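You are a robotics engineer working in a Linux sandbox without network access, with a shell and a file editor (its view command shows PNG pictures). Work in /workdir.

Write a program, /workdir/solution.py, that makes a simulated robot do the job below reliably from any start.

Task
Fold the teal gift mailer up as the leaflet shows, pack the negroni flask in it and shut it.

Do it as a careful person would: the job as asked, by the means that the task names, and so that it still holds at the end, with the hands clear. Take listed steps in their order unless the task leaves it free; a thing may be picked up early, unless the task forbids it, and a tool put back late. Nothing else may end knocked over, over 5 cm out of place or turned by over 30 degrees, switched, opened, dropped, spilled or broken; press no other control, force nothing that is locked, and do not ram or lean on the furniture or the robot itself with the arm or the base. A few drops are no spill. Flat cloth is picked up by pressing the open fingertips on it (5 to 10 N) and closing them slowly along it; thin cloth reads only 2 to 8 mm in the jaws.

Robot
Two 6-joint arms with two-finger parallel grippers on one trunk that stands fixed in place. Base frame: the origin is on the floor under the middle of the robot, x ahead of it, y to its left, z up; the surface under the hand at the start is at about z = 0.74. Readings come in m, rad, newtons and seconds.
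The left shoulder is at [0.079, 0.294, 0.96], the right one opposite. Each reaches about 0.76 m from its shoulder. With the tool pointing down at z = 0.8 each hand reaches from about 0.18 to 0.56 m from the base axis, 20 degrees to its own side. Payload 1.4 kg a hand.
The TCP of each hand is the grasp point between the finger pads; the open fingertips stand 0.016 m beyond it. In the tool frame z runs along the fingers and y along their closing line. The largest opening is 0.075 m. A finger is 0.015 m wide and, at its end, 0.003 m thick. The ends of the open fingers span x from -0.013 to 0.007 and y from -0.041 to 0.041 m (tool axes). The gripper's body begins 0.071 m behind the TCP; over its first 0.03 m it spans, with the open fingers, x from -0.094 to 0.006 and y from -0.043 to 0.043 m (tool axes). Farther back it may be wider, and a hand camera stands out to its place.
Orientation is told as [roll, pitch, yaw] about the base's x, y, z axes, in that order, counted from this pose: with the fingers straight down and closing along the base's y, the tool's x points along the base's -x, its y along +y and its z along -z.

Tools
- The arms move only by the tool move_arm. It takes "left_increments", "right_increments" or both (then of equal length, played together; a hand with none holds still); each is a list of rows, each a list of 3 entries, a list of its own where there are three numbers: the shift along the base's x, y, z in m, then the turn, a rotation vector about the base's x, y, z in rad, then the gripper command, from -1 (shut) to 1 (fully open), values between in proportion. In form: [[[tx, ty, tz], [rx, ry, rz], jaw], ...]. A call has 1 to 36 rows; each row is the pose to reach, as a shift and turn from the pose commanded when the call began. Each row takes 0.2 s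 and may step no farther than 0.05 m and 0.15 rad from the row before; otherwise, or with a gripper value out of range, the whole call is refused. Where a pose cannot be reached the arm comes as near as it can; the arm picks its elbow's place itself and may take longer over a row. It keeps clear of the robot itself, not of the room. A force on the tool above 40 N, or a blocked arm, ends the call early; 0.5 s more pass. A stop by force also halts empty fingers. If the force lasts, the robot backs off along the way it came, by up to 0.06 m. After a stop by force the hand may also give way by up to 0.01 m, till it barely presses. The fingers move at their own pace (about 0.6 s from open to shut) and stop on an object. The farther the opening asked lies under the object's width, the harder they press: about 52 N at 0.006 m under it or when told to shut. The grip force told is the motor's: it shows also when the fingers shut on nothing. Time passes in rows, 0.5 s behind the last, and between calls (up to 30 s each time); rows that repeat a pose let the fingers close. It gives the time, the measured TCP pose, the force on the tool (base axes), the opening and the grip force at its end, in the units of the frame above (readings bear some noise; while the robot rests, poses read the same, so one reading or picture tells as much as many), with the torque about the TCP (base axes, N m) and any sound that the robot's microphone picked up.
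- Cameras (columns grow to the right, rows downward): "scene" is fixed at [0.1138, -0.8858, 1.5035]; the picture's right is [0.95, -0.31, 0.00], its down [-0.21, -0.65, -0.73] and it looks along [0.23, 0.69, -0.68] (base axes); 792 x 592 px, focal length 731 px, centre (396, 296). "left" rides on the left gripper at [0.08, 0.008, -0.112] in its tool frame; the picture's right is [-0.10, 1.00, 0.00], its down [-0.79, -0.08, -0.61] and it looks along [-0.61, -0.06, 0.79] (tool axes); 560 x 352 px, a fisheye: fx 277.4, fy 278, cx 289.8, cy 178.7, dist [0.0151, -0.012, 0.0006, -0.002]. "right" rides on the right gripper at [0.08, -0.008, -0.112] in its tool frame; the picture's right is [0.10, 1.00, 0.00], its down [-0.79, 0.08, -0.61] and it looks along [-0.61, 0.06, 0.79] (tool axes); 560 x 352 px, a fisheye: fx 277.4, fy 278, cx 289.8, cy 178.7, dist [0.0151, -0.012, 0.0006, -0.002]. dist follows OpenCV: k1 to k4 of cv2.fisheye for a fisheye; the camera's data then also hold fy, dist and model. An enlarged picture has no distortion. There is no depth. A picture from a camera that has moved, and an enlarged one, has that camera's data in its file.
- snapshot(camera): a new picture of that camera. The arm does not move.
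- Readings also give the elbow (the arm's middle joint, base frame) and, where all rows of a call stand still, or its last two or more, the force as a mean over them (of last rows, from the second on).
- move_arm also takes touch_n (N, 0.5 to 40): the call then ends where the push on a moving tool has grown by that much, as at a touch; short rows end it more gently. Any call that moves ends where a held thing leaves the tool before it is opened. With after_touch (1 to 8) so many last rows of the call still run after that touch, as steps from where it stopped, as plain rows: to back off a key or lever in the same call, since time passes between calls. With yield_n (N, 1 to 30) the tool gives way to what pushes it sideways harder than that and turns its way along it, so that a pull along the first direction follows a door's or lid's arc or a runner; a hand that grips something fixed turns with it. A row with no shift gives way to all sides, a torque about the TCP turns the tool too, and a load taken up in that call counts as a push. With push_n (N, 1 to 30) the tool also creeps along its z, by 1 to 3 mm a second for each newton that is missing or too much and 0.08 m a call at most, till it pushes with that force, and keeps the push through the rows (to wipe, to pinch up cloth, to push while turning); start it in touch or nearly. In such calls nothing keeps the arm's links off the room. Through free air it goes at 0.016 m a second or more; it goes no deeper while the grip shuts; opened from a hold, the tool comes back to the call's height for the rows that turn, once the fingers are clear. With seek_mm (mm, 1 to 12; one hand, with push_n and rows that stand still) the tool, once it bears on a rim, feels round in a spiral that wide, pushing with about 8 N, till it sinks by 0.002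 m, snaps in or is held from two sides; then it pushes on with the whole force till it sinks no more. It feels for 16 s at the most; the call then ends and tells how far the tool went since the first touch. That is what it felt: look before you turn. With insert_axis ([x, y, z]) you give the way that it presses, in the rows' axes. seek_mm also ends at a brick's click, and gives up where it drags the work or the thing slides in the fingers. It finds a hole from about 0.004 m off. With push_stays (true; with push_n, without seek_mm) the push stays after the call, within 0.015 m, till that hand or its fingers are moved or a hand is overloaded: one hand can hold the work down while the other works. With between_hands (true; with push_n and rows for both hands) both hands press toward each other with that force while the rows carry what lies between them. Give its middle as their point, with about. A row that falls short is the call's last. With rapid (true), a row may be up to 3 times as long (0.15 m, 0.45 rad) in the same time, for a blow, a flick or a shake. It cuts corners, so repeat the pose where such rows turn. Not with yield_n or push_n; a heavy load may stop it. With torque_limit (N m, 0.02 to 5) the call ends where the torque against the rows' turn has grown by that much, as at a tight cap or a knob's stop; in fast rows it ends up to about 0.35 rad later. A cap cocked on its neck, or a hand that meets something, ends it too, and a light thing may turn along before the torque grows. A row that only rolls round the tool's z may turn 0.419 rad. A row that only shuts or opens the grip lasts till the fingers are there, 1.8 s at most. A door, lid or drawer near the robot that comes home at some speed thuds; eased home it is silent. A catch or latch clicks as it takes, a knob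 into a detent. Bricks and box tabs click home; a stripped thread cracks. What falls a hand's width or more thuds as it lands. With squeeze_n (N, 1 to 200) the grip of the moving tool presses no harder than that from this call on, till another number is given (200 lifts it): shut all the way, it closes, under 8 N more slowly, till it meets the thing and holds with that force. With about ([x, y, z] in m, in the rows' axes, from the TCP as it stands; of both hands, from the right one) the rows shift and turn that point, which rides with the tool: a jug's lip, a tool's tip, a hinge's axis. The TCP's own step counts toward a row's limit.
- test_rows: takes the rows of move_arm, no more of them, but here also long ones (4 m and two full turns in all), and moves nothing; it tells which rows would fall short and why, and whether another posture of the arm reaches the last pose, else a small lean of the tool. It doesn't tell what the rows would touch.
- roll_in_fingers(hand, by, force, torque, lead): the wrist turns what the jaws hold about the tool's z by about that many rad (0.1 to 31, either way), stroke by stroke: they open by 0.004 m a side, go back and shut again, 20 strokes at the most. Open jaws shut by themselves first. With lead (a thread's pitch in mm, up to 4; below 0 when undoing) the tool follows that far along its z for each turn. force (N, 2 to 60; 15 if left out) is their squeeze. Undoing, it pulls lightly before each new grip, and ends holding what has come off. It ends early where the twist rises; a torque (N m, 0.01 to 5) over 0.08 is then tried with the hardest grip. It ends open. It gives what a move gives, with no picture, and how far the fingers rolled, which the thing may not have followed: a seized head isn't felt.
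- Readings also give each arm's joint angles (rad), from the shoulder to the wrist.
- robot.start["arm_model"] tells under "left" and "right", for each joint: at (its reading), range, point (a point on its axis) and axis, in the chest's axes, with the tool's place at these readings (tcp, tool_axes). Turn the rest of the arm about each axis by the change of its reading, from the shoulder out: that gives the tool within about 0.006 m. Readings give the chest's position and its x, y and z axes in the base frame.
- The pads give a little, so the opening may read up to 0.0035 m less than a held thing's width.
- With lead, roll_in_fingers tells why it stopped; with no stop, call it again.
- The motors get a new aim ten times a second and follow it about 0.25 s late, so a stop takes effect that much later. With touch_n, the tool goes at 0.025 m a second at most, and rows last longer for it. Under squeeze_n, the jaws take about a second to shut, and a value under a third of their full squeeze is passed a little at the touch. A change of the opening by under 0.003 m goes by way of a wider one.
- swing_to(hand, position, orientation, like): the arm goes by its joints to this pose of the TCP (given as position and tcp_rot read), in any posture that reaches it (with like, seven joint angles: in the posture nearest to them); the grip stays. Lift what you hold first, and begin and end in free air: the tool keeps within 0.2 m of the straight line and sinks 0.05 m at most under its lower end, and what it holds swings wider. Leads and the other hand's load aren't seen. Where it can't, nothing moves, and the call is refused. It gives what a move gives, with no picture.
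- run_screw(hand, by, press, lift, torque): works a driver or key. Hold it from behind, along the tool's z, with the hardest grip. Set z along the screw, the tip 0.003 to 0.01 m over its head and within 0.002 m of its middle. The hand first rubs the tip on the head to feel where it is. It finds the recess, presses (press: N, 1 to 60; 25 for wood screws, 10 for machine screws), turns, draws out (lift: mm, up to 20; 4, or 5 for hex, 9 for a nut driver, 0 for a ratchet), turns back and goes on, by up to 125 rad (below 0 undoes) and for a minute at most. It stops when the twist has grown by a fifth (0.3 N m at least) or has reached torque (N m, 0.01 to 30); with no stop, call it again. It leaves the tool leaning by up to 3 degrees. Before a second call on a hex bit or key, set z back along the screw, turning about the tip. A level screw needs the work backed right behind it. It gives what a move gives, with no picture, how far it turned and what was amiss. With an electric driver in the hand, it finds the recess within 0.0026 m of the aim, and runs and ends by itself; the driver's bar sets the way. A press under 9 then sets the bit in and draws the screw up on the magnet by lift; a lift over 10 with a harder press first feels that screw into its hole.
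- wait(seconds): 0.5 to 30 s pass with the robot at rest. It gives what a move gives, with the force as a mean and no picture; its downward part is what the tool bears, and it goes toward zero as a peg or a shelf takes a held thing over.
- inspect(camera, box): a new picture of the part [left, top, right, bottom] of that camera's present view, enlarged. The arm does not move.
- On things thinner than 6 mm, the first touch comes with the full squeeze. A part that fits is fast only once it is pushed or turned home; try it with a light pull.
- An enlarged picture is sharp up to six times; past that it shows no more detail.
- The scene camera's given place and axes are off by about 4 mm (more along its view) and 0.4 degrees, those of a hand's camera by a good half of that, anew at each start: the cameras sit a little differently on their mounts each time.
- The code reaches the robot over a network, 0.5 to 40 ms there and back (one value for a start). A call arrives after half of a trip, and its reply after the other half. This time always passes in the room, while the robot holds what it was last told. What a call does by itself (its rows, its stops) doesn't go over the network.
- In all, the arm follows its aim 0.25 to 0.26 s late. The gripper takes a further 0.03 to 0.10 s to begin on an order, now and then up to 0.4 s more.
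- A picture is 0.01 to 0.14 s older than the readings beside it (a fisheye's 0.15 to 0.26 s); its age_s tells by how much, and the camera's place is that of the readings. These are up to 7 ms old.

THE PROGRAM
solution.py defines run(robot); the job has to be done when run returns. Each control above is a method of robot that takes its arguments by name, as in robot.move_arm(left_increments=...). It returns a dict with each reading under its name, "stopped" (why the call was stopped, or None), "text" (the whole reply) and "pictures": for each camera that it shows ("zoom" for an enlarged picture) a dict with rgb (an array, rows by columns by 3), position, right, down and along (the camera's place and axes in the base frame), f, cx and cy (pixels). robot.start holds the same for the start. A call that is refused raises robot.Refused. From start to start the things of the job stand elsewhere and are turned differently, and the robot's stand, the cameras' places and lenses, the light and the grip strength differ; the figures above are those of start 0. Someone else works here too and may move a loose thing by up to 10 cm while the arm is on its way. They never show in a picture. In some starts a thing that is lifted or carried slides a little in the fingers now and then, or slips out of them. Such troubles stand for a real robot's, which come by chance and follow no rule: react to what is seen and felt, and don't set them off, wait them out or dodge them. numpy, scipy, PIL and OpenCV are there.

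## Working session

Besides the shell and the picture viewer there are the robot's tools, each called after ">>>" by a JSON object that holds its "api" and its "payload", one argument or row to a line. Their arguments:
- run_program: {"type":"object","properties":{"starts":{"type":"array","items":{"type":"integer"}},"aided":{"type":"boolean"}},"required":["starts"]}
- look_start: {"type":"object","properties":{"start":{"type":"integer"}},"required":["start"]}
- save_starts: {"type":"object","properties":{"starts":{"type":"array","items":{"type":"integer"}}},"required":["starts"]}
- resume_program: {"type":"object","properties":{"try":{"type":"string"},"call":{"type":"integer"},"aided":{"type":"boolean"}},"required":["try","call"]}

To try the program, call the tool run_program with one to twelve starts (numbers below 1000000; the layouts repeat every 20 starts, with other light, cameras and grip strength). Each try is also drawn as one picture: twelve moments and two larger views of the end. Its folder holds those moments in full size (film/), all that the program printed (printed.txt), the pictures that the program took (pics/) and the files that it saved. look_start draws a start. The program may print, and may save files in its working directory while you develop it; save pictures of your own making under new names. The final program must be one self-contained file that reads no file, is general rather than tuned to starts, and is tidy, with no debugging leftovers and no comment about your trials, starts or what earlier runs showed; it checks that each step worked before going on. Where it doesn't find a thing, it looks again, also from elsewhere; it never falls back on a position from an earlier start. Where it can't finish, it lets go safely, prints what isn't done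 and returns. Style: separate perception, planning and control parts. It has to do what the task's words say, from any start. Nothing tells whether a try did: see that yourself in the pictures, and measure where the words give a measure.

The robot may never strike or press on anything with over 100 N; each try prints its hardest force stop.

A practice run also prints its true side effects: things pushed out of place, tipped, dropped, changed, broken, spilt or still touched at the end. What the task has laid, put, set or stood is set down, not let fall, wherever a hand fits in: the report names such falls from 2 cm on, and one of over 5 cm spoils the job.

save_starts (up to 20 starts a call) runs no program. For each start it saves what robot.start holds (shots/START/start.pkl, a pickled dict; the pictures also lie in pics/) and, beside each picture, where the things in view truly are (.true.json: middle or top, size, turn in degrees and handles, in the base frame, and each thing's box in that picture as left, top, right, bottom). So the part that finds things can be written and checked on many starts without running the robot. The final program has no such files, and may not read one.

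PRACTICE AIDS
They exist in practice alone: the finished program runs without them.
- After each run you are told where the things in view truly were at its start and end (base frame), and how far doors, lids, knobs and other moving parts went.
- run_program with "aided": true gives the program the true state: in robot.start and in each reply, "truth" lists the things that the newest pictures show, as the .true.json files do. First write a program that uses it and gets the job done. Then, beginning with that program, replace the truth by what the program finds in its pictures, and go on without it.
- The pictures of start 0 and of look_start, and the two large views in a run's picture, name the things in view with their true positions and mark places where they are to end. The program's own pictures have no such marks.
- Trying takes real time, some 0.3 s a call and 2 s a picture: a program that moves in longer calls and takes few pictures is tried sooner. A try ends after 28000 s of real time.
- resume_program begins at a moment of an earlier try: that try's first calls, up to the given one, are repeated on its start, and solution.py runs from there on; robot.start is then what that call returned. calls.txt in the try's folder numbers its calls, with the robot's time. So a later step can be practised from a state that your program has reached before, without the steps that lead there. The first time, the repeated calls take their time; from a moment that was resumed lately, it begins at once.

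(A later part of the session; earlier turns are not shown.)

```bash
cd /workdir && wc -l src/*.py && cat src/50_plan.py
```

```text
    86 src/10_geom.py
   186 src/20_arm.py
   125 src/30_card.py
   157 src/40_see.py
   296 src/45_find.py
   477 src/50_plan.py
   265 src/60_ctl.py
   616 src/70_job.py
    31 src/base0.py
    64 src/card0.py
    39 src/dev.py
    31 src/e1.py
    34 src/e2.py
    22 src/e3.py
    18 src/e4.py
    20 src/e5.py
     2 src/e6.py
    10 src/e7.py
    18 src/e8.py
   169 src/p.py
    58 src/q.py
     1 src/t3.py
     1 src/true.py
     5 src/var.py
    29 src/x.py
    51 src/z.py
  2811 total
# =============================================================================
# Planning
#
# Aims are laid out in the mailer's frame, in mm and degrees, with v counted
# toward the side of the hand that does the work.
# =============================================================================

class Aim:
    """A fingertip pose, the jaws' opening and the force to bear on the work there.

    The trim is added to the joints' command to make up for a load that was felt.
    """

    def __init__(self, tip, opening=0.0, force=(0, 0, 0), joints=None, trim=0.0):
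        self.tip, self.opening, self.joints, self.trim = tip, opening, joints, trim
        self.force = np.array(force, float)

    def moved(self, frame):
        return Aim(frame @ self.tip, self.opening, frame[:3, :3] @ self.force)

    def pressing(self, newtons):
        return Aim(self.tip, self.opening, (0, 0, -newtons))


def attitude(side, yaw=0.0, back=0.0, out=0.0):
    """A hand's axes, mirrored for the two sides.

    At yaw 0 the jaws close along v and the fingers' slanted edge faces the lid;
    yaw turns that edge toward the other hand. The wrist then leans toward the
    lid (back) and toward the hand's own side (out).
    """
    return rotv((-side * out * DEG, back * DEG, 0)) @ rotv((0, 0, -side * yaw * DEG)) @ DOWN


def aim(side, u, v, z, lean=(0, 0, 0), opening=0, force=(0, 0, 0)):
    return Aim(pose(attitude(side, *lean), np.array([u, side * v, z]) * MM), opening * MM,
               np.array(force) * (1, side, 1))


def unit(degrees):
    return np.array([np.cos(degrees * DEG), np.sin(degrees * DEG)])


TRUNK_FRONT = 0.165


def leeway(arm, aims):
    """The least room that the joints keep along a run of aims in the base frame; below 0 at the trunk."""
    if any(apply(goal.tip, part.corners)[:, 0].min() < TRUNK_FRONT for goal in aims for part in HAND_BODY.values()):
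        return -1.0
    joints, least = None, np.inf
    for a, b in zip(aims[:1] + aims, aims):
        for part in (0.25, 0.5, 0.75, 1):
            joints = arm.solve(blend(a.tip, b.tip, part), joints)
            if arm.room(joints) < 0:
                return -1.0
            least = min(least, arm.room(joints))
    return least


# Where the arms have the best reach for each kind of work: (x, y, yaw) of the mailer.
FLAT_PLACE = np.array([0.40, 0.05, 0])
WALL_PLACE = np.array([0.378, 0.05, 0])
EAR_PLACE = {LEFT: np.array([0.37, 0.05, 0]), RIGHT: np.array([0.375, 0.10, -18 * DEG])}
ROLL_PLACE = {LEFT: np.array([0.37, 0.05, 0]), RIGHT: np.array([0.375, 0.11, 0])}
LID_PLACE = np.array([0.38, 0.07, 0])
# What blank and hands sweep over meanwhile, in mm.
SWEPT = np.float32([(150, -300), (150, 370), (380, 382), (475, 350), (485, 285), (560, 285), (610, 200),
                    (685, 150), (685, -300)])
TOWARD = {"front": -1, "back": 1}


def lookout(side, high=False):
    return aim(side, -85, 140, 200, (0, -18, 10), 75) if high else aim(side, -80, 140, 135, (0, -10, 10), 75)


def aside(side):
    return aim(side, -70, 255, 150, (0, -10, 10), 75)


def calibration_aims(side):
    return [aim(side, *spot, lean, 75) for spot, lean in (
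        ((40, 110, 140), (0, 0, 10)), ((40, 110, 120), (70, 0, 20)), ((-20, 115, 130), (130, -10, 15)),
        ((50, 80, 80), (20, 15, 35)), ((70, 90, 90), (-40, 0, 10)), ((20, 115, 90), (40, -25, 10)))]


def over_floor(side, u, v, lean):
    """The way of a hand that comes to press on the floor of the mailer."""
    return [aim(side, np.clip(u, -25, 15), v + 30, 90, lean), aim(side, u, v, 12, lean)]


def plan_drag(start, goal, shoulder):
    """Where on the flat blank the two fingertips go, the frames through which they slide it, and its last place.

    It goes sideways first, then away from the robot, and only so far that the hands
    stay within their reach and keep off the trunk and the leaflet.
    """
    def touches(end, u, v, span):
        turn = pose(rotv((0, 0, -(start[2] + end[2]) / 2)), (u * MM, v * MM, 0))
        out = {LEFT: 7, RIGHT: (80 - span) / 10} if end[1] > start[1] else {LEFT: 0, RIGHT: 7}
        return {s: aim(s, 0, span, 16, (0, -4, out[s])).moved(turn) for s in SIDES}

    def merit(end, spots):
        spots = np.array([spots[s].tip[:3, 3] for s in SIDES])
        on_card = all(any(cv2.pointPolygonTest(np.float32(panel.outline / MM), tuple(spot[:2] / MM), True) > 7
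                          for panel in PANELS.values()) for spot in spots)
        x, y, _ = np.vstack([apply(on_table(place), spots) for place in (start, corner(end), end)]).T
        stretch = np.hypot(x - shoulder[0], y - shoulder[1] * np.array(3 * SIDES)).max()
        room = min(x.min() - 0.285, y.min() + 0.22, 0.49 - x.max(), 0.475 - stretch, 0.03)
        return on_card, min(room, 0), room - 0.1 * abs(spots[:, 1].mean()) + 0.2 * np.linalg.norm(spots[0] - spots[1])

    def corner(end):
        return min(start[0], end[0]), *end[1:]

    most, options = np.array([0.1, 0.25, 0.9]), []
    for share in ((1, 1, 1), (0.75, 0.8, 1), (0.7, 0.5, 0.7), (0.5, 0.3, 0.5)):
        end = start + share * np.clip(wrap(goal - start), -most, most)
        spots = max((touches(end, u, v, span) for span in (120, 104, 82) for u in range(-20, 111, 10)
                     for v in (0, 20, 40, 60)), key=lambda spots: merit(end, spots))
        options.append((merit(end, spots)[1] + 0.02 * share[1], end, spots))
        if merit(end, spots)[1] == 0:
            break
    _, end, spots = max(options, key=lambda option: option[0])
    frames = [on_table(start)]
    for stop in (on_table(corner(end)), on_table(end)):
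        move = gap(stop, frames[-1])
        count = int(np.linalg.norm(move[:3]) / 0.04 + abs(move[5]) / 0.35 + 0.9)
        frames += [blend(frames[-1], stop, (i + 1) / count) for i in range(count)]
    return spots, frames, end


def pad_at(side, u, v, z, back=0, force=(0, 0, 0)):
    """Half-open jaws with the outer pad's edge at v and its lowest corner at z."""
    goal = aim(side, u, v, z, (0, back, 12), 30, force)
    turn = goal.tip[:3, :3]
    lowest = min((turn @ (x, side * y, 0))[2] for x in (-5, 4) for y in (15, 17))
    return goal.moved(shift(*-np.r_[(turn @ (0, side * 15, 0))[:2], lowest] * MM))


def pry_ear(wall):
    """Aims of a pad that pushes on the end of a flat ear and so levers it up."""
    def at(angle, beyond, z, newtons=0):
        v, height = (90, z) + (51 + beyond) * unit(angle)
        return pad_at(LEFT, TOWARD[wall] * 76, v, height, 0, (0, *-newtons * unit(angle)))
    return at


def side_wall_point(outer, bend, along, z=1.3):
    """(v, z) on an inner wall; bend is its angle to the outer wall."""
    return (93.2, z) + 55.1 * unit(outer) + 6.9 * unit(outer + bend / 2) + along * unit(outer + bend)


def pry_side(side):
    """Aims of a pad that pushes on the end of a flat inner wall and so levers it up."""
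    def at(bend, beyond, z, newtons=0):
        outer = min(bend / 10, 4)
        return pad_at(side, -2, *side_wall_point(outer, bend, 54.6 + beyond, z), -8 - bend / 7,
                      (0, *-newtons * unit(outer + bend)))
    return at


def under_ear(wall, reach, angle):
    return aim(LEFT, TOWARD[wall] * 76, *((79.4, 10.6) + reach * unit(angle)), (0, 0, 45), 30)


def fork_ear(wall, angle, ear, slant, reach, height, opening, above=0):
    """Jaws astride a wall's left ear, slanted in the ear's plane toward the wall's top."""
    frame = panel_frames({wall: angle, (wall + " ear", LEFT): ear})[wall + " ear", LEFT]
    along, closing = -np.r_[unit(slant)[::-1] * (TOWARD[wall], 1), 0], np.array([0, 0, -1.0])
    spot = np.array([TOWARD[wall] * (54 + height), 90 + reach, 1.3 + above]) * MM
    return Aim(frame @ pose(np.c_[cross(closing, along), closing, along], spot), opening * MM)


class WallStroke:
    """Raising a wall by its left ear.

    Each key holds the wall's angle, the ear's, the fingers' slant, and the shift
    and turn of the mailer from its place that keep the wrist within its range.
    The slant changes only while ear and wall are in line: else it would spin the mailer.
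    """

    GRIP = {"front": (14, 28), "back": (20, 25)}
    RISE = {"front": [(0, 50, 17, 22, 0), (50, 40, 16, 14, 0), (93, -8, 17, 2, 0), (97, -8, 68, -10, 0),
                      (130, -4, 68, -25, 0)],
            "back": [(0, 48, 10, -10, 0), (50, 42, 10, -20, 0), (92, 4, 18, -8, -3), (100, 0, 38, -3, -5),
                     (125, 0, 38, 7, -5), (158, 0, 38, 17, -14)]}
    EASE = {"front": [(95, 0, 68, -10, 0), (72, 0, 68, 0, 0)],
            "back": [(120, 0, 38, 7, -5), (86, 0, 38, -3, 0)]}
    HOLD = {"front": (-30, 30, (90, 0, 25)), "back": (24, 20, (90, -17, 22))}

    def __init__(self, wall, mailer, place):
        self.wall, self.mailer, self.place = wall, mailer, place

    def fork(self):
        """From under the raised ear to astride it."""
        _, ear, slant = self.RISE[self.wall][0][:3]
        return ([under_ear(self.wall, *key) for key in ((43, 5), (43, 14), (43, 26), (42, 38), (41, 47))]
                + [fork_ear(self.wall, 0, *key, 24, 9) for key in (
                    (50, 3, 30, 24), (ear, slant / 2, 24, 26), (ear, slant, *self.GRIP[self.wall]))])

    def clamp(self):
        return fork_ear(self.wall, *self.RISE[self.wall][0][:3], *self.GRIP[self.wall], 0)

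    def at(self, angle, ear, slant, ahead, turn, opening=0, off=0):
        corner = shift(TOWARD[self.wall] * 0.054, 0.1, 0)
        goal = on_table(self.place + (ahead * MM, 0, 0)) @ corner @ delta(np.r_[[0] * 5, turn * DEG]) @ inv(corner)
        grip = self.GRIP[self.wall] + 12 * unit(self.RISE[self.wall][0][2]) + (off - 12) * unit(slant)
        fork = fork_ear(self.wall, angle, ear, slant, *grip, opening).moved(
            inv(self.mailer.frame) @ blend(self.mailer.frame, goal, min(angle / 60, 1)))
        lowest = min(apply(frame, solid.corners)[:, 2].min()
                     for name, (solid, frame) in hand_solids(fork.tip, fork.opening).items() if name[-1] != 0)
        return fork.moved(shift(0, 0, max(0, 0.013 - lowest)))

    def through(self, keys):
        return [self.at(*key) for a, b in zip(keys, keys[1:]) for key in np.linspace(a, b, 5)[1:]]

    def rise(self):
        return self.through(self.RISE[self.wall])

    def ease(self):
        last = self.EASE[self.wall][-1]
        return (self.through(self.RISE[self.wall][-1:] + self.EASE[self.wall])
                + [self.at(*last, 26), self.at(*last, 26, 55)])


def front_push(angle, height=42, before=3.5, newtons=0):
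    """A fingertip on the outside of the front wall."""
    u, z = (54, 1.3) + height * unit(angle) + before * unit(angle - 90)
    ahead, down = newtons * unit(angle - 90)
    return aim(LEFT, -u, 20, z, (90, np.interp(angle, (60, 110), (-22, -30)), 35), 0, (ahead, 0, -down))


def ear_return():
    """A fingertip's way down behind the left front ear, out with it, and up."""
    return [aim(LEFT, u, v, z, (90, -10, 30)) for u, v, z in ((-32, 126, 80), (-32, 126, 28), (-79, 122, 28),
                                                               (-76, 122, 75))]


def front_grip(angle, height, opening, lift=0):
    """Jaws astride the front wall."""
    u, z = (54, lift) + height * unit(angle)
    return aim(LEFT, -u, 28, z, (90, angle - 88, 10), opening)


def ear_ways(side, wall):
    """A fingertip's ways to an upright ear, round with it, and out again."""
    def at(angle, reach, z, lean):
        tilt = 0.17 if wall == "back" else 0.05
        v, inward = reach * unit(angle)
        return aim(side, TOWARD[wall] * (54 + z * tilt - inward), 90 + v, z + inward * tilt, lean)

    angles = (-8, 25, 55, 85, 110, 130, 140) if wall == "back" else (-8, 25, 55, 85, 108, 124, 128)
    if wall == "back":
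        leans = [(15, 0, 57), (20, -15, 55), (45, -28, 47), (75, -28, 40)] + [(90, -25, 37)] * 3
        come = [aim(side, 0, 170, 90, (15, -10, 45)), aim(side, 70, 175, 45, (15, -5, 56)),
                at(-38, 42, 26, leans[0])]
        leave = [aim(side, 24, 85, 30, leans[-1]), aim(side, 20, 130, 35, (90, -15, 37))]
    else:
        leans = [(90, back, 35) for back in (-8, -8, -5, 0, 0, 0, 0)]
        come = [aim(side, -85, 125, 85, (90, -5, 30)), at(-45, 42, 26, (90, -12, 35))]
        leave = [aim(side, -25, 85, 30, leans[-1]), aim(side, -20, 130, 35, leans[-1])]
    return (come, [at(angle, 32, 25, lean) for angle, lean in zip(angles, leans)],
            leave + [aim(side, -12, 135, 88, (90, -3, 30))])


def roll_push(side, outer, bend, along, out, opening=0):
    """The inner finger on the outside of an inner wall."""
    goal = aim(side, -18, *(side_wall_point(outer, bend, along) + 3 * unit(outer + bend - 90)),
               (0, -22, out), opening)
    return Aim(goal.tip @ shift(0, side * goal.opening / 2, 0), goal.opening)


def roll_ways(side, start):
    """A hand's ways to a side wall, and up with it until its inner part reaches over the ears."""
    keys = ((0, 9, 66, 45), (0, 13, 38, 45), (8, 24, 37, 45), (25, 36, 37, 42), (52, 40, 37, 34),
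            (70, 45, 36, 25, 18), (86, 50, 36, 15, 36), (90, 80, 36, 8, 52), (90, 108, 37, 4, 50))
    if start < 25:
        come = [aim(side, -18, 230, 50, (0, -20, 40)), aim(side, -18, 226, 20, (0, -22, 45))]
    else:
        come, keys = [roll_push(side, start - 20, 25, 45, 35), roll_push(side, start - 5, 25, 38, 35)], keys[4:]
    return come, [roll_push(side, *key) for key in keys]


def reroll_ways(side, start):
    """The same for a side wall that has been rolled and has sprung open: the outer finger raises it."""
    def at(outer, out, opening, height=42):
        goal = aim(side, -18, *((93.2, 1.3) + height * unit(outer) + 1.5 * unit(outer - 90)), (0, -22, out), opening)
        return Aim(goal.tip @ shift(0, -side * goal.opening / 2, 0), goal.opening)

    start = np.clip(start, 40, 70)
    return ([at(start - 12, 45, 75, height) for height in (85, 44)],
            [at(*key) for key in ((start + 5, 42, 72), (76, 34, 70), (89, 24, 66), (89, 10, 50))]
            + [roll_push(side, 89, 122, 38, 4, 43)])


def roll_pinch(side, z, opening):
    """Jaws astride a rolled side wall, the outer one close to it."""
    return aim(side, -18, min(89.8, 95.5 - opening / 2), z, (0, -22, opening / 12), opening)


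def ear_prop(side, wall, angle, opening=0, above=0):
    """Jaws astride a folded ear, by which they set its wall's angle."""
    u, z = (54, 1.3 + above) + 34 * unit(angle) + 30 * unit(angle + 90)
    lean = 55 - angle if wall == "back" else angle - 108
    return aim(side, TOWARD[wall] * (u - 0.3 * above), 91, z, (0, lean, 0), opening)


UPRIGHT = panel_frames({"back": 90})


def riding(panel, folds):
    """How a panel has moved from where it is when back wall, lid and flap stand upright."""
    return panel_frames(folds)[panel] @ inv(UPRIGHT[panel])


def wing_pinch(side, angle, opening, off=0, above=0):
    v, z = (114, 124 + above) + off * unit(40)
    return aim(side, 54, v, z, (90, 0, 50), opening).moved(
        riding(("wing", side), {"back": 87, "lid": 2, ("wing", side): angle}))


def wing_stop(side, v=96.5, z=28):
    """A fingertip beside the mailer, which keeps it from turning with the far wing."""
    return aim(side, -42, v, z, (15, -10, 52))


def wing_turn(side, mailer, place, keys):
    """Both hands' ways through keys of (wing's angle, share of the mailer's turn against it)."""
    turned = place + (0.008, 0.015 * (side - 1), (4 - 12 * side) * DEG)
    ways = {side: [], -side: []}
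    for angle, part in keys:
        frame = inv(mailer.frame) @ blend(mailer.frame, on_table(turned), part)
        ways[side].append(wing_pinch(side, angle, 0).moved(frame))
        ways[-side].append(wing_stop(-side).moved(frame))
    return ways


def pitched(pitch, out):
    """Axes of the left hand, closing across the lid's creases and pitched toward the front."""
    return rotv((0, -pitch * DEG, 0)) @ attitude(LEFT, 90, 0, out)


def flap_pinch(angle, pitch, opening, newtons=0, off=0, before=0, lid=-3, further=0):
    spot = np.r_[54 - before, (15, 196 + further) + off * unit(60)] * MM
    spot = apply(riding("flap", {"back": 87, "lid": lid, "flap": angle}), spot)
    return Aim(pose(pitched(pitch, 22), spot), opening * MM, (0.25 * newtons, 0, -newtons))


def over_right_wall():
    """The way of the right hand as it comes to hold the mailer down by its side wall."""
    return [aim(RIGHT, -5, v, z, (0, 0, 33)) for v, z in ((135, 100), (100, 80), (89, 68))]


def outside(panel, lid, flap, past):
    """A point on the outside of lid or flap, so many mm past the crease between them."""
    return apply(riding(panel, {"back": 91, "lid": lid, "flap": flap}), np.array([55.3, -30, 160.8 + past]) * MM)


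def lid_lean(folds):
    """The lid's angle that would put its upper edge where it is, if the back wall stood upright."""
    u, _, z = apply(riding("lid", folds), np.array([55.3, 0, 160.8]) * MM) - outside("lid", 0, 0, -106)
    return np.arctan2(-u, z) / DEG - 1


def astride_lid(rear, pitch, opening):
    """Open jaws whose rear finger touches the given point."""
    spot = rear + rotv((0, -pitch * DEG, 0)) @ (-opening / 2, 0, 0.003)
    return Aim(pose(pitched(pitch, 42), spot), opening)


def lid_push(lid, short, pitch, opening=72, off=0):
    """The rear finger on the lid, so many mm short of the flap."""
    clear = rotv((0, -lid * DEG, 0)) @ (off * MM, 0, 0)
    return astride_lid(outside("lid", lid, 0, -short) + clear, pitch, opening * MM)


def lid_corner(lid, flap, past=31):
    """One finger on the lid and one on the flap: between them they set both angles."""
    rear = outside("lid", lid, flap, -28)
    span = rear - outside("flap", lid, flap, past)
    return astride_lid(rear, np.arctan2(span[2], span[0]) / DEG, np.linalg.norm(span))


def flask_grips():
    """Hand poses across the flask's body, in its frame; the upright ones first."""
    leans = sorted(((pitch, roll) for pitch in (0, -10, 10, -20, 20, -30, 30, -40) for roll in (0, -8, 8)),
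                   key=lambda lean: abs(lean[0]) + 4 * abs(lean[1]))
    return [pose(rotv((0, 0, yaw)) @ attitude(LEFT, 0, *lean), (0, 0, 0.006))
            for lean in leans for yaw in (0, np.pi)]


def flask_hover(grip):
    """Above a grip, from where the hand's camera sees the whole flask."""
    return Aim(shift(0, 0, 0.04) @ grip @ shift(0.035, 0, -0.06), FULL_OPENING)


def flask_room(flask, site, table):
    """How far a flask lies from the table's edges and from what is swept over."""
    outline = apply(flask, FLASK_OUTLINE)
    return min(table.within(outline) - 0.015,
               *(-MM * cv2.pointPolygonTest(SWEPT, tuple(point[:2] / MM), True) for point in outline - site))


def plan_site(table, shoulder):
    """A shift of all places of work that keeps the mailer on the table, and good spots for the flask."""
    floor = np.array([(u, v, 0) for u in (-0.04, 0.04) for v in (-0.047, 0.047)])
    spots = [on_table((x, y, yaw)) for x in np.arange(0.34, 0.65, 0.02) for y in np.arange(0.1, 0.46, 0.02)
             for yaw in np.arange(0, 360, 30) * DEG]
    spots = [spot for spot in spots if table.within(apply(spot, FLASK_OUTLINE)) > 0.015]

    def merit(spot, site):
        way = (spot[:3, 3] - shoulder)[:2]
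        strain = np.linalg.norm(way) + 0.2 * abs(way @ spot[:2, 1])
        return min(flask_room(spot, site, table), 0.022) - 0.02 * strain - 0.3 * max(strain - 0.56, 0)

    options = []
    for back in np.arange(0, 0.11, 0.02):
        site = np.array([0.25 * back, -back, 0])
        support = min(table.within(apply(on_table(place + site), floor))
                      for place in (*EAR_PLACE.values(), *ROLL_PLACE.values()))
        ranked = sorted(spots, key=lambda spot: -merit(spot, site))[:24]
        if ranked:
            options.append((min(support, 0.015) + merit(ranked[0], site) - 0.3 * back, site, ranked))
    if not options:
        raise Failed("there is no room on the table")
    return max(options, key=lambda option: option[0])[1:]


def grips_in_reach(arm, flask):
    for grip in flask_grips():
        take = flask @ grip
        if leeway(arm, [flask_hover(take), Aim(shift(0, 0, 0.04) @ take), Aim(take)]) > 0.1:
            yield grip, take


def plan_parking(arm, flask, spots):
    """A grip on the flask, and the hand's poses on the way to one of the spots."""
    for grip, take in grips_in_reach(arm, flask):
        for end in (spot @ grip for spot in spots):
            if leeway(arm, [flask_hover(end), Aim(shift(0, 0, 0.04) @ end), Aim(end), Aim(take)]) > 0.1:
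                return grip, [Aim(shift(0, 0, 0.014) @ tip) for tip in (take, end)]
    return None


def passes(mailer, aims):
    """Whether a hand that holds the flask keeps clear of the mailer along these aims."""
    solids = mailer.solids()
    return not any(clearances(hand_solids(blend(a.tip, b.tip, part), FLASK_WIDTH), solids, 0.01)
                   for a, b in zip(aims, aims[1:]) for part in np.linspace(0.1, 1, 8))


def plan_packing(arm, flask, mailer):
    """A grip on the flask, the hand's way low over the table to the mailer, and its way on into it."""
    for grip, take in grips_in_reach(arm, flask):
        def at(u, v, z, yaw=0, back=-9):
            turn = rotv((0, back * DEG, 0)) @ rotv((0, 0, (90 * cap_left + yaw) * DEG))
            return Aim(mailer.frame @ pose(turn, np.array([u, v, z]) * MM) @ grip)

        cap_left = np.sign(grip[0, 0])
        middle = -cap_left * (FLASK_FOOT + FLASK_CAP) / 2 / MM
        high = [at(-32, 185, 72, 5), at(-10, middle, 72), at(-3, middle, 28), at(-1, middle, 16)]
        for detour in ([], [at(100, 215, 14, -90, 0), at(-10, 215, 14, -70, 0)]):
            low = [Aim(shift(0, 0, 0.014) @ take), *detour, at(-38, 210, 14, 15, -4)]
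            if abs(grip[2, 1]) < 0.01 and leeway(arm, low + high) > 0.1 and passes(mailer, low):
                return grip, low, high
    return None


def plan_coaxing(arm, flask):
    """A fingertip above a flask that cannot be gripped where it lies, and the shift that draws it nearer."""
    way = (flask[:3, 3] - arm.points[0]) * (1, 1, 0)
    distance = np.linalg.norm(way)
    frame = on_table((*flask[:2, 3], np.arctan2(way[1], way[0])))
    over = aim(LEFT, 0, 0, 42, (0, np.interp(distance, (0.42, 0.65), (0, -50)), 0)).moved(frame)
    return over, np.array([0.05, -0.01, 0]) if distance < 0.36 else -0.06 * way / distance
```

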